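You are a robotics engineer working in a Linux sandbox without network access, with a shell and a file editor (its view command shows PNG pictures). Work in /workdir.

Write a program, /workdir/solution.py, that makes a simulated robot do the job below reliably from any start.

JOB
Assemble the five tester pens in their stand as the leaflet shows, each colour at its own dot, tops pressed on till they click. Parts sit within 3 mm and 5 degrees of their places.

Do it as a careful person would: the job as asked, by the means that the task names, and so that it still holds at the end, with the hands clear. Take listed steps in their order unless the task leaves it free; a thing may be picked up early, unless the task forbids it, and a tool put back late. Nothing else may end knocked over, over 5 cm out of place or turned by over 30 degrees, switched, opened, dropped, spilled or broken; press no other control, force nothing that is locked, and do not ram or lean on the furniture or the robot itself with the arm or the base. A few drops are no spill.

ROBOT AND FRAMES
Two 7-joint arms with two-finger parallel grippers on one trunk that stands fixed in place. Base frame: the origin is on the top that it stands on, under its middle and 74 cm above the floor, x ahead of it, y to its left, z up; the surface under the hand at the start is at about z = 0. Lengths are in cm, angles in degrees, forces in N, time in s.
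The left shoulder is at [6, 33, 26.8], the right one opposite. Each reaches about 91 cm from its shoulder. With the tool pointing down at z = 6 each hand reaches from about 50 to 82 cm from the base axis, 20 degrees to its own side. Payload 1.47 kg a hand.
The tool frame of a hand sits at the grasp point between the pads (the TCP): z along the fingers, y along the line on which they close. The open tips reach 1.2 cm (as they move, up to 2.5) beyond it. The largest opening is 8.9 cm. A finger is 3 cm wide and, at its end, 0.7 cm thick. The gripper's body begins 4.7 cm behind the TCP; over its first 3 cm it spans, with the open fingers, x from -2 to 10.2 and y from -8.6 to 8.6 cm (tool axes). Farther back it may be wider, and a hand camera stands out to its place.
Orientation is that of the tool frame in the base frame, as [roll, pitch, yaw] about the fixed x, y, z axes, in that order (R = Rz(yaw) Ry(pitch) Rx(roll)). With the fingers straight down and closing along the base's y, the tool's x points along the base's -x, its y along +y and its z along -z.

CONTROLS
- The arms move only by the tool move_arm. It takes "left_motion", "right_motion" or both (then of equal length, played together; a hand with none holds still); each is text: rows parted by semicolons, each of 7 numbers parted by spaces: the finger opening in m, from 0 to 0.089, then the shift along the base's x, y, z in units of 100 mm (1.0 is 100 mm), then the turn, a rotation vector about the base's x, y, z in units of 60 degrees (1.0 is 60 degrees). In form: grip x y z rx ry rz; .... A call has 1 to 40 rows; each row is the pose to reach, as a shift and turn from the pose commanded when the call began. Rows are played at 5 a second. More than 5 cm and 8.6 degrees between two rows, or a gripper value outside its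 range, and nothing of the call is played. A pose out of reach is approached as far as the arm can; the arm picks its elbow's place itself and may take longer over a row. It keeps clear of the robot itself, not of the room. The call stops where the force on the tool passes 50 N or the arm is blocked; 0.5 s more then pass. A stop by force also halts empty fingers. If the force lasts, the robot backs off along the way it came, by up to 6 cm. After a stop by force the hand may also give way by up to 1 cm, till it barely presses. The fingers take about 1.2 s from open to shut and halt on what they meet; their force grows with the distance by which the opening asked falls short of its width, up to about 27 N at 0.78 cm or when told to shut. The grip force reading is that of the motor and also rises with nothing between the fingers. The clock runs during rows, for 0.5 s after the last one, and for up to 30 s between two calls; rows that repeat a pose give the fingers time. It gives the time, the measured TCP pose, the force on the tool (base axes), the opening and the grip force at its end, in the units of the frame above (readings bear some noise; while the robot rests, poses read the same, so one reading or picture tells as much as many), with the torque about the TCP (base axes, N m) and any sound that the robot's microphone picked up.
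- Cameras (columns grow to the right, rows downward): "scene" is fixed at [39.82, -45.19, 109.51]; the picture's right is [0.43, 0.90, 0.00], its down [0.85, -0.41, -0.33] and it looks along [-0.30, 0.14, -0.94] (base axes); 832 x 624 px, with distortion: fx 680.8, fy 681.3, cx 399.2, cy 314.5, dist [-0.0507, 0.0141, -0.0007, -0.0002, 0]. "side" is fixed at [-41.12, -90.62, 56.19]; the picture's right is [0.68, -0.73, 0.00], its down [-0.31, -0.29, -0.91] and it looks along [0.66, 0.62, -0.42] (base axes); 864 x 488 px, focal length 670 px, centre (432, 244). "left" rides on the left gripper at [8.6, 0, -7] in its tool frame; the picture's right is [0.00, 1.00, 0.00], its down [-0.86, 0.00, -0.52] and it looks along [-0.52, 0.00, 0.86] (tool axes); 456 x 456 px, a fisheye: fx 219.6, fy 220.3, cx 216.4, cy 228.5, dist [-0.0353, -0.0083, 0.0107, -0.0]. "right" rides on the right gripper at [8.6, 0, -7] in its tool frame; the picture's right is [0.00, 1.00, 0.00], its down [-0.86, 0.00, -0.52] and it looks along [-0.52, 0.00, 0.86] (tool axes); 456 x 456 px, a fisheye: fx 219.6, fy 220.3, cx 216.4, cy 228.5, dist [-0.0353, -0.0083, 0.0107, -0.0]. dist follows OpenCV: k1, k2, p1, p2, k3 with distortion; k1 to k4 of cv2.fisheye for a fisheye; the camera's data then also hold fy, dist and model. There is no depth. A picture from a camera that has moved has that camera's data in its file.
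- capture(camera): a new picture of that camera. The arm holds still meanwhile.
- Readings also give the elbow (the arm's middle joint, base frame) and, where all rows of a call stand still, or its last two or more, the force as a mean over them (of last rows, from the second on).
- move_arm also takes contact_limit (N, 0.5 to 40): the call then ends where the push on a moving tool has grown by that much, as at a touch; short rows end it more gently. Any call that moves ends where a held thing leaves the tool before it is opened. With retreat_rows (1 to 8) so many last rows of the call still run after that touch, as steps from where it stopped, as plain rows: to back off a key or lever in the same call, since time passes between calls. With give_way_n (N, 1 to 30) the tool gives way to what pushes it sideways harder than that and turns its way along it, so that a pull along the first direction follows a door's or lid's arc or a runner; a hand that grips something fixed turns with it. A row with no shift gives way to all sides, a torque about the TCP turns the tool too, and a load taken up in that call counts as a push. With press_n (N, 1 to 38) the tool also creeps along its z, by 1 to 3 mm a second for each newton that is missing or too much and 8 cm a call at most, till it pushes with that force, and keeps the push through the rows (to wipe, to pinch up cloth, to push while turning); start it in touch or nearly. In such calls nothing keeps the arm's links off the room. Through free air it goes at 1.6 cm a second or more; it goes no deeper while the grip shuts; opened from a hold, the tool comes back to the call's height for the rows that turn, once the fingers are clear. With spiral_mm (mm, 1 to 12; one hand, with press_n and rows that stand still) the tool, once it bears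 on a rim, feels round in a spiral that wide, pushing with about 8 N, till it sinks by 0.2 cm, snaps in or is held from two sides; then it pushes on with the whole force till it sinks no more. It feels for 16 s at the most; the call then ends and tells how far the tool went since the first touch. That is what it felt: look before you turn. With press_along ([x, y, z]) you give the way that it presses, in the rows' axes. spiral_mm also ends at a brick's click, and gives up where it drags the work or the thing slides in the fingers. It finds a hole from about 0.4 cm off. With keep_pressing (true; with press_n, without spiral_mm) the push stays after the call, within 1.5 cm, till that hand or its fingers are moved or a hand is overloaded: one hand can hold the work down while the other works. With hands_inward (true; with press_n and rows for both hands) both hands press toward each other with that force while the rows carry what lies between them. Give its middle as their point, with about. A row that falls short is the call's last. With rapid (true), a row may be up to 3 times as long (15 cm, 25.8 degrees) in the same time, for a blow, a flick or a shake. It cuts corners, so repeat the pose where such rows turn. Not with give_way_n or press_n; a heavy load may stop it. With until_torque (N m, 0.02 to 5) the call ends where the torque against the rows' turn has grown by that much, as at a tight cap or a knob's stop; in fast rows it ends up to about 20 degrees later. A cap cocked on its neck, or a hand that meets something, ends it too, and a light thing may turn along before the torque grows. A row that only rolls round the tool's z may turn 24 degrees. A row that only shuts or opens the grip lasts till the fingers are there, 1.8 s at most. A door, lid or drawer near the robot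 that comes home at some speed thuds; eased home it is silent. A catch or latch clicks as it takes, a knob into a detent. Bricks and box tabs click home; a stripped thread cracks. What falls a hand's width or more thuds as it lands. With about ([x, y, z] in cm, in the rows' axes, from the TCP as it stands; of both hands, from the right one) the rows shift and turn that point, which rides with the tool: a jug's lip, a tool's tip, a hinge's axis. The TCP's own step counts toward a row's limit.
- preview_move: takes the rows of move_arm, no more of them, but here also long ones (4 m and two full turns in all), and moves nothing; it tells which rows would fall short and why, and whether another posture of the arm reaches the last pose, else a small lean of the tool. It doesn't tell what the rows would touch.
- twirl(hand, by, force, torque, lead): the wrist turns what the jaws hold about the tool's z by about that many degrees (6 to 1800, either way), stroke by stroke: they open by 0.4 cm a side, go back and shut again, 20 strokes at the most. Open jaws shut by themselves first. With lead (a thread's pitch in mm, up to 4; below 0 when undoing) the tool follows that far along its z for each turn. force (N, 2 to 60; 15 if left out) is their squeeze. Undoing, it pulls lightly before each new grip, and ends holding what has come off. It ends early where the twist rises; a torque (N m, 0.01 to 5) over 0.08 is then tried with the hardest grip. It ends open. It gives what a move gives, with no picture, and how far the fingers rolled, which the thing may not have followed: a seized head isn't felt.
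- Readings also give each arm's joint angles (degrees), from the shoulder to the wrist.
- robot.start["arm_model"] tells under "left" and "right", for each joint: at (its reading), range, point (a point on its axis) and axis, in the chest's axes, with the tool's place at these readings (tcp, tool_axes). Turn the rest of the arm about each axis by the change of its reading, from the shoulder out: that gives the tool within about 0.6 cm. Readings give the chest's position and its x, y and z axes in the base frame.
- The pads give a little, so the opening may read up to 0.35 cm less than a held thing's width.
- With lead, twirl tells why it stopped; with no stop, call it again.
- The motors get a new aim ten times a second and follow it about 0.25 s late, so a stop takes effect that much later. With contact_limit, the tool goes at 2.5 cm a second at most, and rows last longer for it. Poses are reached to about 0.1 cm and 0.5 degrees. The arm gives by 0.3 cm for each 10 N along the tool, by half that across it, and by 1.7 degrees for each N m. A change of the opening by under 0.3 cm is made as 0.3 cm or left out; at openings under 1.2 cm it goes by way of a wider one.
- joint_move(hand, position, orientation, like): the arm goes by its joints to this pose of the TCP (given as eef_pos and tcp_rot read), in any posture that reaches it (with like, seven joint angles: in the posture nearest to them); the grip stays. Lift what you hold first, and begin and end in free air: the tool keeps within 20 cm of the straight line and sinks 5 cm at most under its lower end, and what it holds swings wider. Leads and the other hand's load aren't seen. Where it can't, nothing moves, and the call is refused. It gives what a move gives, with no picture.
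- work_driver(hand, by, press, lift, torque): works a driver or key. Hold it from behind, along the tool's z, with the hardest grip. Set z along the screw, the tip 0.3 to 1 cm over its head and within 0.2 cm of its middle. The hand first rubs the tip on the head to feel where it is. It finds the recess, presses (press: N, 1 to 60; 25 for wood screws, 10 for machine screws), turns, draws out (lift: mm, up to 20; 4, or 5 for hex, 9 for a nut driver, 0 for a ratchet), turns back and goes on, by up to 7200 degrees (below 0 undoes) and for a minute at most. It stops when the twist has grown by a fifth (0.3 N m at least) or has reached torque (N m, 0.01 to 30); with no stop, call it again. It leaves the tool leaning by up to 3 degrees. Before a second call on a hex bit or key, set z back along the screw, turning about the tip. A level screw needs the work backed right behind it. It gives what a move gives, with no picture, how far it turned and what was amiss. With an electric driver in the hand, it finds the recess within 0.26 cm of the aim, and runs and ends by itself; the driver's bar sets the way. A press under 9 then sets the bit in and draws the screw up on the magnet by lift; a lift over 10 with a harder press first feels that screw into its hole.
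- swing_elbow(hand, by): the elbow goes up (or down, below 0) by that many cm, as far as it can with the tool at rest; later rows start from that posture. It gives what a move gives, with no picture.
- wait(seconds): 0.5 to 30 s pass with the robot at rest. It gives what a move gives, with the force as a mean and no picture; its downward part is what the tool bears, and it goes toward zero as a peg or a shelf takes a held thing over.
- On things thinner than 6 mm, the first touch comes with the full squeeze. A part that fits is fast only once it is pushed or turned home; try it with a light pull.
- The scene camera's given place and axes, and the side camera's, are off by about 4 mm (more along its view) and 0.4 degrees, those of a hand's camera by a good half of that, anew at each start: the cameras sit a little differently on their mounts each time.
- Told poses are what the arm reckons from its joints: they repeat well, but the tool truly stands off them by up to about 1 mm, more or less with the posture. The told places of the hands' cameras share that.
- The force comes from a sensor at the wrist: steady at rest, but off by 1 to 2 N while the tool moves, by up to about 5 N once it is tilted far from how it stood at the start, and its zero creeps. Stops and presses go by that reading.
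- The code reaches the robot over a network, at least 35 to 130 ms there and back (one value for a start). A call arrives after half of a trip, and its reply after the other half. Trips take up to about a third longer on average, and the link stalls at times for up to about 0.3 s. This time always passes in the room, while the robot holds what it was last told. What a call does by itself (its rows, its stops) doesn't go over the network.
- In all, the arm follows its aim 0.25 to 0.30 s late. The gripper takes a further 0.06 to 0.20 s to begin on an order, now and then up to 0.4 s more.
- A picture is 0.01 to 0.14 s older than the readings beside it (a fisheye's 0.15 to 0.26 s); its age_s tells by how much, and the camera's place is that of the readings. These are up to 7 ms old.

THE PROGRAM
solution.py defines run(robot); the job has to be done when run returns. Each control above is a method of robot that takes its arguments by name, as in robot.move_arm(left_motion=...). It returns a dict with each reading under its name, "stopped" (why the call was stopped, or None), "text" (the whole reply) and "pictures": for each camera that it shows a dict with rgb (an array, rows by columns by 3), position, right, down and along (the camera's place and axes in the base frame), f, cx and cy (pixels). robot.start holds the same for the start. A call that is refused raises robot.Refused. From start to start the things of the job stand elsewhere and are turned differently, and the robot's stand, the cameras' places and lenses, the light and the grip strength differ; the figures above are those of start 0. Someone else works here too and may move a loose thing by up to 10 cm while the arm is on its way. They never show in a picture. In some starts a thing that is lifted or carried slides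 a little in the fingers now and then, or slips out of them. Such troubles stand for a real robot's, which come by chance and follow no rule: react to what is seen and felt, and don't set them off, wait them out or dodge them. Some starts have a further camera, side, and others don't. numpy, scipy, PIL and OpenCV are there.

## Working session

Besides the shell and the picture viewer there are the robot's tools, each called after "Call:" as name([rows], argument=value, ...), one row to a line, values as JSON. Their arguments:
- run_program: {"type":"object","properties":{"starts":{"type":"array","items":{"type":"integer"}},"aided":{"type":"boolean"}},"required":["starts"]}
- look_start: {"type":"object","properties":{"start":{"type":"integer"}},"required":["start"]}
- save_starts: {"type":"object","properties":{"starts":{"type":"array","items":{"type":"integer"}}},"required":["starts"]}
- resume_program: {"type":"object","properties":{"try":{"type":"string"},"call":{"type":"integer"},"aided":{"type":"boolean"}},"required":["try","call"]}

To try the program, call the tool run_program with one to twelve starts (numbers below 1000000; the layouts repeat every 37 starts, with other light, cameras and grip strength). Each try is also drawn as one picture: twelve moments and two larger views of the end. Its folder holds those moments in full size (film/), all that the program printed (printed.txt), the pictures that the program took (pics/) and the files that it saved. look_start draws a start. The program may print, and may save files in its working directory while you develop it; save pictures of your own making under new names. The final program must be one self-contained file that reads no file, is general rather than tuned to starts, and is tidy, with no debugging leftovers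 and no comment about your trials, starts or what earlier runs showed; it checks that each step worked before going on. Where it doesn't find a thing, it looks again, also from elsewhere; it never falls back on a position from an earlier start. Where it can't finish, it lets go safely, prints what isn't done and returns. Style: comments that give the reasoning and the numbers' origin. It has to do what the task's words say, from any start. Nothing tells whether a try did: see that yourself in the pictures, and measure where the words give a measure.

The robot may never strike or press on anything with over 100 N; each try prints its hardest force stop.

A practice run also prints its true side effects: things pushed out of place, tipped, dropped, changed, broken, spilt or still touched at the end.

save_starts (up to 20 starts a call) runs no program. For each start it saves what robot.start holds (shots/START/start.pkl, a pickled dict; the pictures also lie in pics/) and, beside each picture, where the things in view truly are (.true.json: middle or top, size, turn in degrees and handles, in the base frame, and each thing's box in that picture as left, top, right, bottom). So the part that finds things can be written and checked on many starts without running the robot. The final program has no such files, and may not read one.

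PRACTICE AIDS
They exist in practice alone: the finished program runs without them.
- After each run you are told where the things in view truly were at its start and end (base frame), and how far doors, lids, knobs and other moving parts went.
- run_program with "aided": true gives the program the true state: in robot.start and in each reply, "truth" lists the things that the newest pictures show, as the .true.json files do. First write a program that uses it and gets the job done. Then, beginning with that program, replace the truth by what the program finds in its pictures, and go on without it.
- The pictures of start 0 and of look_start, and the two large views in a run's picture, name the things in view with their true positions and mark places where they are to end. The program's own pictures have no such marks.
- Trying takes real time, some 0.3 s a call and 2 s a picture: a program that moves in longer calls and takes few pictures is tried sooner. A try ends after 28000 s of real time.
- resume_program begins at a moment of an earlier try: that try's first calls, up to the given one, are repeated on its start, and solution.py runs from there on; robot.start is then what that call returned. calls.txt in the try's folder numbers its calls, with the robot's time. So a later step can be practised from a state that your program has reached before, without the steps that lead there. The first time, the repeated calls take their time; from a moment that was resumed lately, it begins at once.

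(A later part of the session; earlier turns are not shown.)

```bash
cd /workdir && cat src/00_head.py src/10_geometry.py src/20_body.py src/30_motion.py
```

```text
import collections
import functools
import itertools

import cv2
import numpy as np
from scipy import ndimage
from scipy.optimize import least_squares
from scipy.sparse.csgraph import dijkstra
from scipy.spatial.transform import Rotation
# ---------------------------------------------------------------- geometry

UP = np.array([0.0, 0.0, 1.0])


def unit(v):
    v = np.asarray(v, float)
    return v / np.maximum(np.linalg.norm(v, axis=-1, keepdims=True), 1e-12)


def turn(axis, degrees):
    return Rotation.from_rotvec(unit(axis) * np.radians(degrees)).as_matrix()


def heading(degrees):
    return np.stack(np.broadcast_arrays(np.cos(np.radians(degrees)), np.sin(np.radians(degrees)), 0.0), -1)


def bearing(v):
    return np.degrees(np.arctan2(v[1], v[0]))


def tool_axes(z, x):
    """The tool's orientation with the fingers along z and the camera's side toward x."""
    z = unit(z)
    x = unit(np.asarray(x, float) - z * np.dot(x, z))
    return np.column_stack([x, np.cross(z, x), z])


def angle_between(Ra, Rb):
    return np.degrees(Rotation.from_matrix(Ra @ Rb.T).magnitude())


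class Box:
    def __init__(self, centre, axes, size):
        self.centre, self.axes, self.half = np.asarray(centre, float), axes, np.asarray(size, float) / 2
        self.bound = np.linalg.norm(self.half)

    def distance(self, points):
        d = np.abs((points - self.centre) @ self.axes) - self.half
        outside = np.maximum(d, 0)
        return np.sqrt(np.einsum('...i,...i', outside, outside)) + np.minimum(d.max(-1), 0)

    def hides(self, points, eye):
        """Whether the box lies between the eye and each point."""
        start, ray = (eye - self.centre) @ self.axes, (points - eye) @ self.axes + 1e-9
        a, b = (-self.half - start) / ray, (self.half - start) / ray
        enters, leaves = np.minimum(a, b).max(-1), np.maximum(a, b).min(-1)
        return (enters < leaves) & (enters < 1) & (leaves > 0)


class Rod:
    """A cylinder with flat ends from a to b."""

    def __init__(self, a, b, radius):
        a, b = np.asarray(a, float), np.asarray(b, float)
        self.centre, self.axis, self.radius = (a + b) / 2, unit(b - a), radius
        self.half = np.linalg.norm(b - a) / 2
        self.bound = self.half + radius

    def distance(self, points):
        d = points - self.centre
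        s = d @ self.axis
        across = np.sqrt(np.maximum(np.einsum('...i,...i', d, d) - s * s, 0)) - self.radius
        along = np.abs(s) - self.half
        return np.hypot(np.maximum(across, 0), np.maximum(along, 0)) + np.minimum(np.maximum(across, along), 0)

    def hides(self, points, eye):
        axes = tool_axes(self.axis, eye - self.centre)
        return Box(self.centre, axes, 2 * np.array([self.radius, self.radius, self.half])).hides(points, eye)


class Place:
    """A level frame."""

    def __init__(self, origin, yaw):
        self.origin, self.yaw, self.axes = np.asarray(origin, float), yaw, turn(UP, yaw)

    def at(self, points):
        return self.origin + points @ self.axes.T

    def box(self, centre, size):
        return Box(self.at(centre), self.axes, size)

    def moved(self, change):
        return Place(self.origin + change[:3], self.yaw + change[3])

    def grid(self, half_x, half_y, pitch):
        x, y = (np.arange(-round(half / pitch), round(half / pitch) + 1) * pitch for half in (half_x, half_y))
        return self.at(np.stack(np.broadcast_arrays(x[:, None], y, 0), -1))


def ramp(x, low, high):
    return np.clip((x - low) / (high - low), 0, 1)


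def clearance(solids, points, radii):
    """The least gap between the solids and each set of balls (sets x balls x 3)."""
    gap = np.full(points.shape[:-1], 99.0)
    for solid in solids:
        gap = np.minimum(gap, solid.distance(points))
    return (gap - radii).min(-1)
# ---------------------------------------------------------------- the robot's body

# Balls that cover the right arm, fitted to its outline in the cameras; the left arm is its mirror image.
# Each row: link, place from the shoulder with all joints at zero, radius.
ARM_BALLS = np.array([
    (0, 0, 0, -24, 5.5), (0, 0, 0, -18, 4.8), (0, 0, 0, -12, 5.0),
    (1, 0, 0, -6, 5.2), (1, 0, -2.5, 0, 5.5), (1, 0, 3, 0, 5.5),
    (2, 0, 7.5, 0, 5.2), (2, 0, 7.5, 6, 4.8), (2, 0, 3.5, 12, 5.2), (2, 0, -2, 12, 5.2), (2, 0, 0, 17, 5.0),
    (3, 0, 0, 22, 5.0), (3, 5.25, 2.5, 29.3, 5.0), (3, 5.25, -2.5, 29.3, 5.0),
    (4, 5.25, -7, 29.3, 4.6), (4, 2, -7.5, 34, 4.2), (4, -2.5, -7, 38, 4.5), (4, -2.5, 0, 38, 4.8),
    (4, -2.5, 0, 44, 4.6),
    (5, -2.5, 0, 49, 4.6), (5, -2.5, -4, 54, 3.6), (5, -2.5, -7, 58.5, 3.2), (5, -2.5, -6.5, 63.55, 4.2),
    (6, -2.5, -1, 63.55, 4.4), (6, -2.5, 4, 63.55, 4.4), (6, -10.1, 0, 61, 4.5), (6, -10.1, 0, 67, 4.3),
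    (7, -10.1, 0, 72, 4.2)])
# The gripper's housing, its connector box, and the camera on its bracket (tool frame: x, y, z, radius).
PALM_BALLS = np.array([
    (0, 0, -6.7, 2.3), (0, 3.2, -6.7, 2.3), (0, -3.2, -6.7, 2.3), (0, 2.3, -10, 3.4), (0, -2.3, -10, 3.4),
    (0, 0, -13.5, 4.3), (-4.2, 1, -10, 2.3), (-4.2, -1, -10, 2.3), (6, 0, -11.3, 1.3), (9.3, 0, -8.2, 2.6)])
# One finger: x, distance outward from its pad, z from its tip, radius. It is 0.7 cm thick at the tip and
# 1.35 cm from 1.2 cm back. Bare points let the corners come within a millimetre of the work.
FINGER_POINTS = np.array(
    [(x, out, z, 0) for x in np.linspace(-1.5, 1.5, 7) for z, thick in ((0, 0.7), (-0.6, 0.85)) for out in (0, thick)]
    + [(x, out, z, 0) for x in np.linspace(-1.5, 1.5, 5) for out in (0, 1.35) for z in (-1.2, -2.1, -3.0, -3.9)])
KNUCKLE_BALLS = np.array([(0.5, 0.9, -5.0, 1.05), (-0.5, 0.9, -5.0, 1.05), (0, 2.6, -5.6, 1.2), (0, 3.9, -6.8, 1.4)])
FINGER_BALLS = np.array([(x, 0.55, z, 0.95) for x in (-0.8, 0.8) for z in (-0.7, -2.1, -3.5)])
# The camera mast between the arms, with the bracket at its foot and the head on top.
MAST = [Box([1, 0, 6.5], np.eye(3), [19, 11, 13]), Rod([0, 0, 10], [-20, 0, 75], 2.5),
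        Box([-14, 0, 78], np.eye(3), [16, 24, 14])]
# The room that the robot itself keeps free of its grippers around each arm's foot (from preview_move).
FEET = [Rod([6, y, -20], [6, y, top], radius) for y in (-33, 33) for top, radius in ((9.5, 8.0), (25, 7.2))]
CAMERA_PLACE = np.array([8.6, 0.0, -7.0])


def finger_reach(opening):
    """How far the tips stand beyond the TCP: they swing on 5.5 cm links, from 2.5 cm to 1.2 cm when open."""
    return np.sqrt(5.5 ** 2 - (opening / 2 - 0.9) ** 2) - 3.0


def both_fingers(shape, opening):
    """The points of both fingers in the tool frame, for one opening or for each of several."""
    one = shape + np.stack(np.broadcast_arrays(0, opening / 2, finger_reach(opening), 0), -1)[..., None, :]
    return np.concatenate([one, one * [1, -1, 1, 1]], -2)


def hand_balls(opening):
    return np.vstack([PALM_BALLS, both_fingers(np.vstack([KNUCKLE_BALLS, FINGER_BALLS]), opening)])


def placed(points, positions, orientations):
    """Points of the tool frame in the base frame, for each of several tool poses."""
    return points[..., :3] @ np.swapaxes(orientations, -1, -2) + positions[..., None, :]


class Arm:
    """Kinematics of one arm, for many postures at once (rows of seven joint angles)."""

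    def __init__(self, model, chest):
        R, t, points, axes = np.eye(3), np.zeros(3), [], []
        for axis, point, at in zip(model['axis'], model['point'], model['at']):
            points.append(R @ point + t)
            axes.append(R @ unit(axis))
            back = turn(axis, -at)
            R, t = R @ back, t + R @ (point - back @ point)
        self.points, self.axes = np.array(points) + chest, np.array(axes)
        self.tcp = R @ model['tcp'] + t + chest
        self.tool = Rotation.from_matrix(R @ np.transpose(model['tool_axes'])).as_matrix()
        self.low, self.high = np.transpose(model['range'])
        self.cross = np.array([np.cross(np.eye(3), axis) for axis in self.axes])
        self.mirror = np.sign(self.axes[0, 2])
        self.link = ARM_BALLS[:, 0].astype(int)
        self.balls = self.points[0] + ARM_BALLS[:, 1:4] * [1, self.mirror, 1]

    def frames(self, q):
        q = np.radians(np.atleast_2d(q))[..., None, None]
        steps = np.eye(3) + np.sin(q) * self.cross + (1 - np.cos(q)) * (self.cross @ self.cross)
        R, t = np.empty((len(q), 8, 3, 3)), np.zeros((len(q), 8, 3))
        R[:, 0] = np.eye(3)
        for i, point in enumerate(self.points):
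            R[:, i + 1] = R[:, i] @ steps[:, i]
            t[:, i + 1] = t[:, i] + R[:, i] @ point - R[:, i + 1] @ point
        return R, t

    def pose(self, q):
        R, t = self.frames(q)
        return R[:, 7] @ self.tcp + t[:, 7], R[:, 7] @ self.tool

    def jacobian(self, q):
        """Also the pose. A radian of turn is weighed as 20 cm, the length of the hand."""
        R, t = self.frames(q)
        position = R[:, 7] @ self.tcp + t[:, 7]
        axes = np.einsum('nkij,kj->nki', R[:, :7], self.axes)
        points = np.einsum('nkij,kj->nki', R[:, :7], self.points) + t[:, :7]
        J = np.concatenate([np.cross(axes, position[:, None] - points), 20 * axes], 2)
        return J, position, R[:, 7] @ self.tool

    def solve(self, positions, orientations, q, steps=30):
        """Damped least squares from the postures q. Gives the postures and which of them reach their pose."""
        q = np.array(np.atleast_2d(q), float)
        for _ in range(steps):
            J, position, R = self.jacobian(q)
            twist = Rotation.from_matrix(orientations @ np.swapaxes(R, 1, 2)).as_rotvec()
            error = np.hstack([positions - position, 20 * twist])
            if np.abs(error).max() < 0.01:
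                break
            step = np.degrees(J @ np.linalg.solve(np.swapaxes(J, 1, 2) @ J + np.eye(6), error[..., None]))[..., 0]
            step *= np.minimum(1, 25 / np.maximum(np.abs(step).max(1), 1e-9))[:, None]
            q = np.clip(q + step, self.low, self.high)
        return q, np.linalg.norm(error, axis=1) < 0.06

    def slack(self, q):
        """Degrees left to the nearest joint limit."""
        return np.minimum(q - self.low, self.high - q).min(-1)

    def agility(self, q):
        """The least speed of the tool per joint speed (cm a radian); it goes to zero at a singular posture."""
        J = self.jacobian(q)[0]
        return np.sqrt(np.maximum(np.linalg.eigvalsh(np.swapaxes(J, 1, 2) @ J)[:, 0], 0))

    def body(self, q, on_tool):
        """Centres and radii of the arm's balls, followed by those that ride on the tool."""
        R, t = self.frames(q)
        arm = np.einsum('nkij,kj->nki', R[:, self.link], self.balls) + t[:, self.link]
        tool = placed(on_tool, R[:, 7] @ self.tcp + t[:, 7], R[:, 7] @ self.tool)
        return np.concatenate([arm, tool], 1), np.concatenate([ARM_BALLS[:, 4], on_tool[:, 3]])

    def own_gap(self, centres, radii):
        """The least gap between links of this arm that can fold against each other."""
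        link = np.concatenate([self.link, np.full(len(radii) - len(self.link), 8)])
        i, j = np.nonzero((link[:, None] <= 2) & (link >= 5) | (link[:, None] <= 4) & (link == 8))
        return (np.linalg.norm(centres[:, i] - centres[:, j], axis=-1) - radii[i] - radii[j]).min(-1)
# ---------------------------------------------------------------- moving

class Trouble(Exception):
    """A step did not work out; the caller may look again and retry."""


class Balls:
    def __init__(self, centres, radii):
        self.centres, self.radii = centres, radii

    def distance(self, points):
        squared = (np.einsum('...i,...i', points, points)[..., None] - 2 * points @ self.centres.T
                   + np.einsum('ki,ki->k', self.centres, self.centres))
        return (np.sqrt(np.maximum(squared, 0)) - self.radii).min(-1)


class Hand:
    """One arm with its gripper and camera. `readings` is shared by both hands; `held` is the part in the fingers,
    in the tool frame."""

    # Resting posture: drawn back over its own foot with the hand 65 cm up, above the other arm's work.
    REST = np.array([15.0, -45.0, 0.0, 105.0, 0.0, 40.0, 0.0])

    def __init__(self, robot, side, readings):
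        self.robot, self.side, self.readings = robot, side, readings
        self.arm = Arm(robot.start['arm_model'][side], np.array(robot.start['chest position']))
        self.opening = min(readings[side + '_width'], 8.9)
        self.held, self.grip, self.other = None, 0, None
        self.mount, self.white = np.zeros(6), np.ones(3)
        self.random, self.heard = np.random.default_rng(0), ''

    position = property(lambda self: np.array(self.readings[self.side + '_eef_pos']))
    R = property(lambda self: Rotation.from_euler('xyz', self.readings[self.side + '_tcp_rot'], True).as_matrix())
    q = property(lambda self: np.array(self.readings[self.side + '_joint angles']))
    width = property(lambda self: self.readings[self.side + '_width'])
    parked = property(lambda self: np.abs(self.q - self.REST).max() < 12)
    load = property(lambda self: self.held.in_room(self.position, self.R))

    def shape(self):
        """Balls that cover the gripper and what it carries."""
        return np.vstack([hand_balls(max(self.opening, self.width))] + ([self.held.balls()] if self.held else []))

    def as_solid(self, q):
        centres, radii = self.arm.body(q, hand_balls(self.opening))
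        return Balls(centres[0], radii)

    def gaps(self, q, on_tool, solids, other_q=None):
        """The least gap to the things around, the mast, the other arm and itself, for each posture. The robot
        halts some way off its own body, so those gaps count as less."""
        centres, radii = self.arm.body(q, on_tool)
        other = self.other.as_solid(self.other.q if other_q is None else other_q)
        free = np.count_nonzero(self.arm.link <= 1)
        around, body = (clearance(these, centres[:, free:], radii[free:]) for these in (solids, MAST + [other]))
        return np.min([around, body - 1.5, self.arm.own_gap(centres, radii) - 0.7], 0)

    def shift(self, shift, twist=np.zeros(3), step=2.5, rest=1, **options):
        """Goes straight by `shift` in rows of `step` cm (6 degrees at most) and stands for `rest` rows."""
        count = int(np.clip(np.ceil(max(np.linalg.norm(shift) / step, np.linalg.norm(twist) / 6)), 1, 40 - rest))
        shares = np.minimum(np.arange(1, count + rest + 1) / count, 1)
        rows = '; '.join(' '.join('%.5f' % v for v in [self.opening / 100, *(shift * s / 10), *(twist * s / 60)])
                         for s in shares)
        reply = self.robot.move_arm(**{self.side + '_motion': rows}, **options)
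        self.readings.update(reply)
        self.heard += ' '.join(line for line in reply['text'].splitlines() if line.startswith('heard'))
        return reply

    def reach(self, position, R, **options):
        """A straight move through free air, which has to arrive."""
        twist = Rotation.from_matrix(R @ self.R.T).as_rotvec(degrees=True)
        reply = self.shift(position - self.position, twist * (np.linalg.norm(twist) > 0.3), **options)
        if reply['stopped'] or np.linalg.norm(self.position - position) > 0.5 or angle_between(self.R, R) > 2.5:
            raise Trouble('the %s hand was stopped short' % self.side)

    def aim(self, point, target):
        """Brings a point of the tool frame to the target. Joint friction leaves each move about 0.05 cm off,
        so smaller errors are not worth a further move."""
        for _ in range(3):
            error = target - self.position - self.R @ point
            if np.linalg.norm(error[:2]) < 0.06 and abs(error[2]) < 0.15:
                break
            self.shift(error * (1 if np.linalg.norm(error) > 0.2 else 0.8), step=1.5)

    def set_opening(self, opening):
        if abs(opening - self.opening) > 0.05:
            self.opening = opening
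            self.shift(np.zeros(3), rest=3)

    def look(self):
        """A picture is up to 0.26 s old, so the arm first has to stand still."""
        self.robot.wait(seconds=0.5)
        picture = self.robot.capture(camera=self.side)['pictures'][self.side]
        return View(picture, gripper_outline(self.position, self.R, self.width), self.mount, self.white)

    def route(self, goal, solids, detour):
        """Postures from here to the goal whose straight joint moves keep clear: a lazily checked road map.
        It also goes round singular postures, where the robot refuses joint moves."""
        start, shape = self.q, self.shape()
        need = min(2.2, self.gaps(np.array([start, goal]), shape, solids).min() - 0.3)
        agility = min(3.5, 0.85 * self.arm.agility(np.array([start, goal])).min())
        weight = np.array([1.5, 1.5, 1, 1.2, 0.6, 0.6, 0.4])

        def fit(q):
            return ((self.gaps(q, shape, solids) > need) & (self.arm.agility(q) > agility)
                    & (self.arm.slack(q) > -0.5) & (self.arm.pose(q)[0][:, 0] > -15))

        def passable(a, b):
            count = int(np.abs((b - a) * weight).sum() / 3) + 2
            return fit(a + np.linspace(0, 1, count + 2)[1:-1, None] * (b - a)).all()

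        if not detour and passable(start, goal):
            return [goal]
        for spread, count in ((12, 60), (35, 150), (70, 300)):
            share = np.clip(self.random.uniform(-0.3, 1.3, (3 * count, 1)), 0, 1)
            noise = self.random.normal(0, spread, (3 * count, 7)) * self.random.uniform(0.2, 1, (3 * count, 1))
            nodes = np.clip(start + share * (goal - start) + noise, self.arm.low + 5, self.arm.high - 5)
            nodes = np.vstack([start, goal, nodes[self.gaps(nodes, shape, solids) > need + 1][:count]])
            # Each stop costs as much as 25 degrees, so few long legs are preferred.
            cost = np.linalg.norm((nodes[:, None] - nodes) * weight, axis=-1)
            cost = cost * (1 + cost / 400) + 25
            cost[0, 1] = cost[1, 0] = np.inf
            passed = set()
            for _ in range(3 * count):
                before = dijkstra(cost, indices=0, return_predecessors=True)[1]
                if before[1] < 0:
                    break
                path = [1]
                while path[-1] != 0:
                    path.append(before[path[-1]])
                for a, b in zip(path, path[1:]):
                    if (a, b) not in passed and not passable(nodes[a], nodes[b]):
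                        cost[a, b] = cost[b, a] = np.inf
                        break
                    passed.add((a, b))
                else:
                    return list(nodes[path[-2::-1]])
        raise Trouble('no free way for the %s arm' % self.side)

    def travel(self, goal, solids):
        """Moves by the joints along a planned route, in legs so short that the arm takes them straight.
        Where a leg is refused or ends in another posture, a new route with shorter legs is planned from there."""
        for attempt, longest in enumerate((45, 25, 15, 15, 45)):
            nodes = [self.q] + self.route(goal, solids, detour=attempt > 1)
            legs = [a + share * (b - a) for a, b in zip(nodes, nodes[1:]) for share in np.linspace(
                0, 1, 1 + int(np.ceil(np.abs((b - a) * [1, 1, 1, 1, 0.8, 0.8, 0.5]).max() / longest - 0.01)))[1:]]
            if all(self.joint_step(q) for q in legs):
                return
        raise Trouble('the %s arm did not arrive' % self.side)

    def joint_step(self, q):
        position, R = (v[0] for v in self.arm.pose(q))
        try:
            reply = self.robot.joint_move(hand=self.side, position=position.tolist(), like=q.tolist(),
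                                          orientation=Rotation.from_matrix(R).as_euler('xyz', True).tolist())
        except self.robot.Refused:
            return False
        self.readings.update(reply)
        if reply['stopped']:
            raise Trouble('the %s arm was stopped on its way' % self.side)
        return np.abs(self.q - q).max() < 20

    def postures(self, stations, R, on_tool, solids, seeds):
        """Postures for several tool poses, each to be taken through its stations (poses x stations x 3).

        Gives for each pose and seed the posture at the first station and a cost (inf where it won't do).
        Room to the joint limits matters: near one the controller throws the elbow about to get further.
        """
        arm, count = self.arm, len(R)
        stations, R = np.repeat(stations, seeds, 0), np.repeat(R, seeds, 0)
        wrist = stations[:, -1] - 25 * R[:, :, 2] - arm.points[0]
        toward = arm.mirror * np.degrees(np.arctan2(wrist[:, 1], wrist[:, 0]))
        q = self.random.normal([0, -10, 0, 125, 0, 60, 0], [30, 20, 0, 15, 60, 35, 110], (len(R), 7))
        q[:, 2] = -q[:, 0]
        q[:, 0] += toward
        q[::seeds] = self.q
        q, cost = np.clip(q, arm.low + 10, arm.high - 10), np.zeros(len(R))
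        live = np.arange(len(R))
        for k in range(stations.shape[1] - 1, -1, -1):
            last = k == stations.shape[1] - 1
            found, reached = arm.solve(stations[live, k], R[live], q[live], 30 if last else 8)
            good = reached & (arm.slack(found) > 4) & (last | (np.abs(found - q[live]).max(1) < 35))
            live, found = live[good], found[good]
            if not len(live):
                break
            gap, agility = self.gaps(found, on_tool, solids, self.REST), arm.agility(found)
            strain = (np.maximum(0, 1 - arm.slack(found) / 25) ** 2 * 3 + np.maximum(0, 1 - gap / 5) ** 2 * 3
                      + np.maximum(0, 1 - agility / 8) ** 2 * 3 + np.maximum(0, np.abs(found[:, 1]) - 60) / 60)
            q[live], cost[live] = found, np.maximum(cost[live], strain)
            live = live[(gap > 0.8) & (agility > 3)]
            if not len(live):
                break
        result = np.full(len(R), np.inf)
        result[live] = cost[live]
        return q.reshape(count, seeds, 7), result.reshape(count, seeds)
```

```bash
cd /workdir && cat src/40_parts.py src/45_kit.py src/50_holds.py
```

```text
# ---------------------------------------------------------------- the parts

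COLOURS = ('black', 'blue', 'red', 'green', 'orange')
# Each part as cylinders (from, to, radius) along its axis, counted from the end that points down in the pen.
# The last one is white or clear, the others have the pen's colour. All sizes are measured in rectified pictures.
SHAPES = {'barrel': ((0, 1.0, 0.35), (1.0, 2.0, 0.48), (2.0, 5.7, 0.62), (5.7, 11.8, 0.58)),
          'refill': ((0.6, 9.0, 0.23), (9.0, 10.5, 0.3)),
          'top': ((0, 0.8, 0.4), (0.8, 2.8, 0.65), (2.8, 3.6, 0.43))}


class Part:
    def __init__(self, kind, colour, tip, axis):
        self.kind, self.colour, self.tip, self.axis = kind, colour, np.asarray(tip, float), unit(axis)
        self.length, self.radius = SHAPES[kind][-1][1], max(r for _, _, r in SHAPES[kind])

    key = property(lambda self: (self.kind, self.colour))
    name = property(lambda self: '%s %s' % (self.colour, self.kind))
    centre = property(lambda self: self.at(self.length / 2))
    upright = property(lambda self: self.axis[2] > 0.9)

    def at(self, along):
        return self.tip + np.multiply.outer(along, self.axis)

    def placed(self, tip, axis):
        return Part(self.kind, self.colour, tip, axis)

    def in_tool(self, position, R):
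        return self.placed((self.tip - position) @ R, self.axis @ R)

    def in_room(self, position, R):
        return self.placed(position + R @ self.tip, R @ self.axis)

    def moved(self, change, pivot, axes=np.eye(3)):
        """Shifted, and turned about the pivot, by six figures (cm and degrees) in the given axes."""
        R = Rotation.from_rotvec(axes @ change[3:], degrees=True).as_matrix()
        return self.placed(pivot + R @ (self.tip - pivot) + axes @ change[:3], R @ self.axis)

    def solids(self):
        return [Rod(self.at(a), self.at(b), r) for a, b, r in SHAPES[self.kind]]

    def outline(self):
        """Points round a lying part as it is seen from above, counted from its middle."""
        aside = unit(np.cross(UP, self.axis))
        return np.array([self.at(s) + k * r * aside for a, b, r in SHAPES[self.kind] for s in np.linspace(a, b, 5)
                         for k in (-1, 1)]) - self.centre

    def balls(self):
        along = np.linspace(0.3, self.length - 0.3, int(self.length) + 2)
        return np.column_stack([self.at(along), np.full(len(along), self.radius + 0.1)])
# ---------------------------------------------------------------- the kit

# The stand, from the middle of its top: five holes and, 2.8 cm beside them, five coloured dots.
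ROW = np.arange(2, -3, -1) * 4.2
HOLES, DOTS = (np.array([(x, y, 0) for y in ROW]) for x in (0.8, -2.0))
DISCS, DISC_RADIUS = np.vstack([HOLES, DOTS]), 0.67
STAND = np.array([7.0, 23.0, 5.0])
# The board, from the middle of its top, with the wooden pieces on it (middle, size): the tops' rack, the refills'
# block and the barrels' two rails.
BOARD = np.array([18.0, 77.0, 0.9])
WOOD = (((-4.25, -26, 0.8), (3.5, 21, 1.6)), ((3.75, -26, 2.1), (3.5, 21, 4.2)),
        ((-3.0, 26, 0.8), (1.2, 21, 1.6)), ((3.5, 26, 0.8), (1.2, 21, 1.6)))
# Where the middle one of five parts is kept on the board: its tip and its axis.
KEPT = {'barrel': ((-5.8, 26, 1.8), (1, 0, 0)), 'refill': ((3.75, -26, 0.4), UP), 'top': ((-4.25, -26, 0.8), UP)}
# Height over the stand's top of each fitted part's tip, and of the rim that it goes through.
SEAT = {'barrel': -4.4, 'refill': -4.3, 'top': 6.6}
RIM = {'barrel': 0.0, 'refill': 7.4, 'top': 7.4}


class Surroundings:
    """What may stand around the free zones: nothing steeper than 2 in 1, nor higher than the leaflet (27 cm)."""

    def __init__(self, *zones):
        self.zones = [Rod([6, y, -200], [6, y, 200], 16) for y in (-33, 33)] + list(zones)

    def distance(self, points):
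        outside = np.min([zone.distance(points) for zone in self.zones], 0)
        return np.maximum(points[..., 2] - 27, (points[..., 2] - 2 * outside) / np.sqrt(5))


def wall(direction, distance):
    """Everything beyond that distance along a level direction."""
    return Box(np.multiply(direction, distance + 100), tool_axes(UP, direction), [200, 600, 600])


class Kit:
    """Where the board and the stand are. `order` names the colour of each dot."""

    def __init__(self, board, stand, order):
        self.board, self.stand, self.order = board, stand, order

    table = property(lambda self: wall_below(self.board.origin[2] - BOARD[2]))
    plate = property(lambda self: self.board.box(-BOARD[2] / 2 * UP, BOARD))
    holder = property(lambda self: self.stand.box(-STAND[2] / 2 * UP, STAND))
    wood = property(lambda self: [self.board.box(*piece) for piece in WOOD])
    walls = property(lambda self: [self.holder] + self.wood)
    solids = property(lambda self: [self.table, self.plate] + self.walls)

    def hole(self, colour):
        return self.stand.at(HOLES[self.order.index(colour)])

    def fitted(self, kind, colour):
        return Part(kind, colour, self.hole(colour) + SEAT[kind] * UP, UP)

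    def slots(self, kind, colour):
        tip, axis = KEPT[kind]
        return [Part(kind, colour, self.board.at(np.add(tip, [0, y, 0])), self.board.axes @ axis) for y in ROW]

    def spots(self):
        """Flat places to lay a part on: on the table at the board's ends and on the robot's side, and between the
        emptied rails."""
        spots = self.board.at(np.array([(x, y, 0) for x in (-3, 5) for y in (-42.5, 42.5)]
                                       + [(-13.5, y, 0) for y in range(-32, 33, 16)] + [(0.25, 22, 0), (0.25, 30, 0)]))
        return spots[clearance(FEET + MAST, spots[:, None], 0) > 8]

    def floor(self, points):
        """The height of what a lying part rests on at these points; on the rails that is their notches."""
        height = np.full(points.shape[:-1], self.board.origin[2] - BOARD[2])
        for box, notch in zip([self.plate] + self.walls, (0, 0, 0, 0, 0.4, 0.4)):
            over = (np.abs((points - box.centre) @ box.axes) < box.half)[..., :2].all(-1)
            height = np.where(over, np.maximum(height, box.centre[2] + box.half[2] - notch), height)
        return height

    def lying(self, kind, colour, middle, yaw):
        """The part as it comes to rest there: at the slope that brings its middle lowest."""
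        part = Part(kind, colour, middle, heading(yaw))
        along, radius = np.array([(s, r) for a, b, r in SHAPES[kind] for s in np.linspace(a + 0.15, b - 0.15, 7)]).T
        along -= part.length / 2
        slopes = np.radians(np.arange(-30, 31))[:, None]
        # A step too high to lean on is a wall, and the part's end only seems to be over it.
        floor, level = self.floor(part.at(along)), self.floor(part.tip)
        floor[floor > level + 0.3 * part.length] = level
        heights = (floor + radius * np.cos(slopes) - along * np.sin(slopes)).max(1)
        best = np.argmin(heights + 0.02 * np.abs(slopes[:, 0]))
        axis = part.axis * np.cos(slopes[best]) + UP * np.sin(slopes[best])
        return part.placed([*middle[:2], heights[best]] - axis * part.length / 2, axis)

    def keep_out(self):
        """The arms stay low only over the board and toward the robot, as the leaflet and other work stand close
        to it. They also keep from the wall behind the table and from the doorway beyond its left end."""
        x, y, _ = self.board.origin
        return [Surroundings(self.board.box([-40.5, 0, 0], [100, 99, 400])), wall([1, 0, 0], x + 36),
                Box([x + 46, y + 111, 0], np.eye(3), [100, 100, 400]), wall([0, 1, 0], 62)]


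def wall_below(height):
    return Box([0, 0, height - 5], np.eye(3), [400, 400, 10])
# ---------------------------------------------------------------- ways to hold a part

# Holds with the pads on the part's sides, from which it can be fitted. The fingers lean from square to its axis
# (0 degrees) toward its upper end (90); their leading corner lies `along` the axis and `depth` past it. A lying
# part has to be stood up, and a lean near 45 shares that quarter turn between taking and fitting.
# Each row: lean, along, depth, cost (how much less sure it is than the best).
SQUARE = {('barrel', False): ((40, 6.9, 1.1, 0), (50, 6.7, 1.1, 0.2), (30, 7.3, 1.0, 0.1), (40, 11.3, 1.2, 0.5),
                              (40, 7.0, 0.48, 2), (25, 7.4, 0.48, 2), (10, 7.7, 0.48, 2)),
          ('barrel', True): ((90, 9.6, 1.5, 0), (70, 10.0, 1.1, 0.5), (50, 10.6, 1.1, 1)),
          ('refill', False): ((30, 10.2, 0.22, 0), (15, 10.4, 0.22, 0), (0, 11.5, 0.22, 0)),
          ('refill', True): ((90, 9.1, 1.5, 0), (70, 9.5, 1.0, 0.7), (50, 9.9, 0.9, 1.5)),
          ('top', False): ((30, 2.5, 0.55, 0), (38, 2.3, 0.55, 0.2), (45, 2.3, 0.55, 0.5), (22, 2.8, 0.55, 0.2),
                           (0, 3.9, 0.55, 0.3)),
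          ('top', True): ((90, 1.4, 1.5, 0), (75, 1.9, 1.1, 0.5), (60, 2.4, 1.1, 1))}
# Gaps below the first figure rule a pose out; the second covers what seeing and moving are commonly off by.
LEAST_GAP, GOOD_GAP = 0.12, 0.4
# Among lying parts the fingers come down to 0.1 cm over the floor. Leaning ones need less room there.
FLOOR_GAP = 0.1
LEANS = np.outer((1, -1), (0.1, 10, 18, 25, 32, 40)).ravel()


class Hold:
    """A tool pose at a part, with the opening to come with and the one at which the fingers should meet it.
    Holds of one `style` have the part in the same place in the hand."""

    def __init__(self, part, position, R, opening, width, cost, style=None):
        self.part, self.position, self.R = part, position, R
        self.opening, self.width, self.cost, self.style = opening, width, cost, style

    held = property(lambda self: self.part.in_tool(self.position, self.R))

    def following(self, part):
        """The same hold on the part as it is seen to lie now."""
        swing = turn(UP, bearing(part.axis) - bearing(self.part.axis))
        position = part.centre + swing @ (self.position - self.part.centre)
        return Hold(part, position, swing @ self.R, self.opening, self.width, self.cost, self.style)

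    def resembles(self, other):
        """Within 1.5 cm and 25 degrees."""
        return np.linalg.norm(self.position - other.position) < 1.5 and np.sum(self.R * other.R) > 2.81


def square_holds(part):
    width = 2 * part.radius
    if part.upright:
        normals = [unit(np.cross(part.axis, heading(a))) for a in range(0, 360, 15)]
    else:
        normals = [unit(UP - part.axis * part.axis[2])]
    holds = []
    for (lean, along, depth, cost), flip in itertools.product(SQUARE[part.kind, part.upright], (1, -1)):
        c, s = np.cos(np.radians(lean)), np.sin(np.radians(lean))
        for normal in normals:
            R = tool_axes(-c * normal - s * part.axis, flip * (c * part.axis - s * normal))
            position = part.at(along) - depth * normal - R @ [1.5 * flip, 0, finger_reach(width)]
            holds.append(Hold(part, position, R, width + 1.0, width, cost, (lean, along, flip)))
    return holds


def on_corner(corner, yaw, lean, opening):
    """Tool poses with the fingers' low corners about these points, leaning by `lean` toward the heading `yaw`.
    A negative lean does the same with the hand turned half round."""
    side = np.where(np.signbit(lean), -1, 1)[:, None]
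    c, s = np.cos(np.radians(lean))[:, None], np.abs(np.sin(np.radians(lean)))[:, None]
    z, x = -c * UP - s * heading(yaw), side * (c * heading(yaw) - s * UP)
    return corner - 1.5 * side * x - finger_reach(opening)[:, None] * z, np.stack([x, np.cross(z, x), z], -1)


def on_pad(along, lean, height):
    """How far inside a leaning pad's edges a point lies, at this height over its low corner and this far along
    the way it leans."""
    lean = np.radians(np.abs(lean))
    return np.minimum(along + np.minimum(height / np.tan(lean), 3 * np.cos(lean)), height * np.tan(lean) - along)


def loose_holds(part):
    """Holds that are only good for lifting a lying part out of a corner. The fingers may close at any slant to
    its axis: it then turns between the pads until they meet its sides, or it is held from end to end."""
    yaw, lean, middle = (v.ravel() for v in np.meshgrid(np.arange(0, 360, 5), LEANS, np.arange(-3, 1, 0.1)))
    along, across = heading(yaw) @ part.outline().T + middle[:, None], heading(yaw + 90) @ part.outline().T
    slant = np.degrees(np.arcsin(np.abs(heading(yaw + 90) @ part.axis).clip(0, 1)))
    depth = part.radius - FLOOR_GAP
    inside, centred = on_pad(along, lean[:, None], depth), on_pad(middle, lean, depth)
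    # Its middle should meet the pads, the more so the more it has to turn. At a steep slant both far corners must too.
    corners = np.minimum(*(np.where(v > v.max(1, keepdims=True) - 0.12, inside, -1).max(1) for v in (across, -across)))
    margin = np.where(slant > 40, np.minimum(corners, centred), centred + 0.5 - slant / 45)
    passed = on_pad(along, lean[:, None], 2 * depth) > -0.3
    low, high = np.where(passed, across, 0).min(1), np.where(passed, across, 0).max(1)
    width = np.where(slant > 70, high - low, 2 * part.radius)
    corner = part.centre + heading(yaw + 90) * (low + high)[:, None] / 2 - heading(yaw) * middle[:, None] - depth * UP
    position, R = on_corner(corner, yaw, lean, width)
    cost = np.abs(lean) / 40 + np.minimum(slant / 45, 0.3 + (90 - slant) / 30) + 3 * np.maximum(0, 0.9 - margin)
    return [Hold(part, position[k], R[k], high[k] - low[k] + 0.7, width[k], cost[k], (yaw[k] // 30, lean[k]))
            for k in np.nonzero(margin > 0.3)[0]]


def pad_pushes(point, way, depth):
    """Tool poses that push along the way with one finger's pad, whose low corner is `depth` under the point.
    The other finger goes ahead: beyond what is pushed or, with the hand tilted back, over it."""
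    holds = []
    for (opening, tilt), side in itertools.product(((8.5, 14), (5.0, 24), (8.5, 0), (5.5, 0), (5.5, -20)), (90, -90)):
        lean, middle = (v.ravel() for v in np.meshgrid(LEANS, np.arange(-3, 1, 0.15)))
        yaw, lifted = np.full(len(lean), bearing(way) + side), turn(np.cross(way, UP), tilt)
        position, R = on_corner(unit(way) * opening / 2, yaw, lean, np.full(len(lean), opening))
        corner = point - heading(yaw) * middle[:, None] + (0.7 * np.sin(np.radians(max(tilt, 0))) - depth) * UP
        margin = on_pad(middle, lean, depth)
        cost = np.abs(lean) / 40 + abs(tilt) / 30 + 2 * np.maximum(0, 1.2 - margin)
        holds += [Hold(None, corner[k] + lifted @ position[k], lifted @ R[k], opening, opening, cost[k],
                       (opening, tilt, side, lean[k])) for k in np.nonzero(margin > 0.2)[0]]
    return holds


def gripper_gaps(positions, R, openings, widths, solids):
    """The least gap from the gripper to the solids, as it comes down from above and closes, for each pose."""
    finger = np.vstack([FINGER_POINTS, KNUCKLE_BALLS])
    tips = finger[finger[:, 2] == 0]
    palm = PALM_BALLS + [0, 0, 0, 0.4]
    gaps, live = np.full(len(R), 9.0), np.arange(len(R))
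    for shape, opening, rise in ((tips, openings, 0), (tips, widths, 0), (palm, None, 0), (finger, openings, 0),
                                 (finger, widths, 0), (finger, openings, 1.5), (finger, openings, 4), (palm, None, 4)):
        if not len(live):
            break
        balls = shape if opening is None else both_fingers(shape, opening[live])
        points = placed(balls, positions[live] + rise * UP, R[live])
        middle = points.mean((0, 1))
        span = np.linalg.norm(points - middle, axis=-1).max() + balls[..., 3].max()
        near = [solid for solid in solids if solid.distance(middle) < span + 1]
        gaps[live] = np.minimum(gaps[live], clearance(near, points, balls[..., 3]))
        live = live[gaps[live] > LEAST_GAP]
    return gaps


def clear_holds(holds, solids, shifts=(0,)):
    """Those of the holds that keep clear of the solids at each of the shifts, the narrow ones at a higher cost,
    best first."""
    if not holds:
        return []
    positions, *rest = (np.array([getattr(hold, name) for hold in holds])
                        for name in ('position', 'R', 'opening', 'width'))
    gaps = np.min([gripper_gaps(positions + shift, *rest, solids + FEET) for shift in shifts], 0)
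    for hold, gap in zip(holds, gaps):
        hold.cost += 8 * max(0, GOOD_GAP - gap) + 0.5 * max(0, 1 - gap)
    return sorted((hold for hold, gap in zip(holds, gaps) if gap > LEAST_GAP), key=lambda hold: hold.cost)


def by_style(holds):
    styles = {}
    for hold in holds:
        styles.setdefault(hold.style, []).append(hold)
    return list(styles.values())


def standing_holds(held, tip, width):
    """Tool poses that stand the held part (tool frame) upright with its tip there, one for each 15 degrees."""
    part = held.placed(tip, UP)
    own = tool_axes(held.axis, [0, 1, 0])
    turns = [tool_axes(UP, heading(a)) @ own.T for a in range(0, 360, 15)]
    return [Hold(part, tip - R @ held.tip, R, width + 0.8, width, 0) for R in turns]


def lying_holds(held, R, kit, spot, width):
    """Tool poses that lay the held part flat on the spot, tilted as by R, one for each 15 degrees."""
    holds = []
    for turned in (turn(UP, a) @ R for a in range(0, 360, 15)):
        part = kit.lying(*held.key, spot, bearing(turned @ held.axis))
        if abs(part.axis[2]) < 0.05:
            holds.append(Hold(part, part.centre - turned @ held.centre, turned, width + 1.0, width, 0))
    return holds
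```

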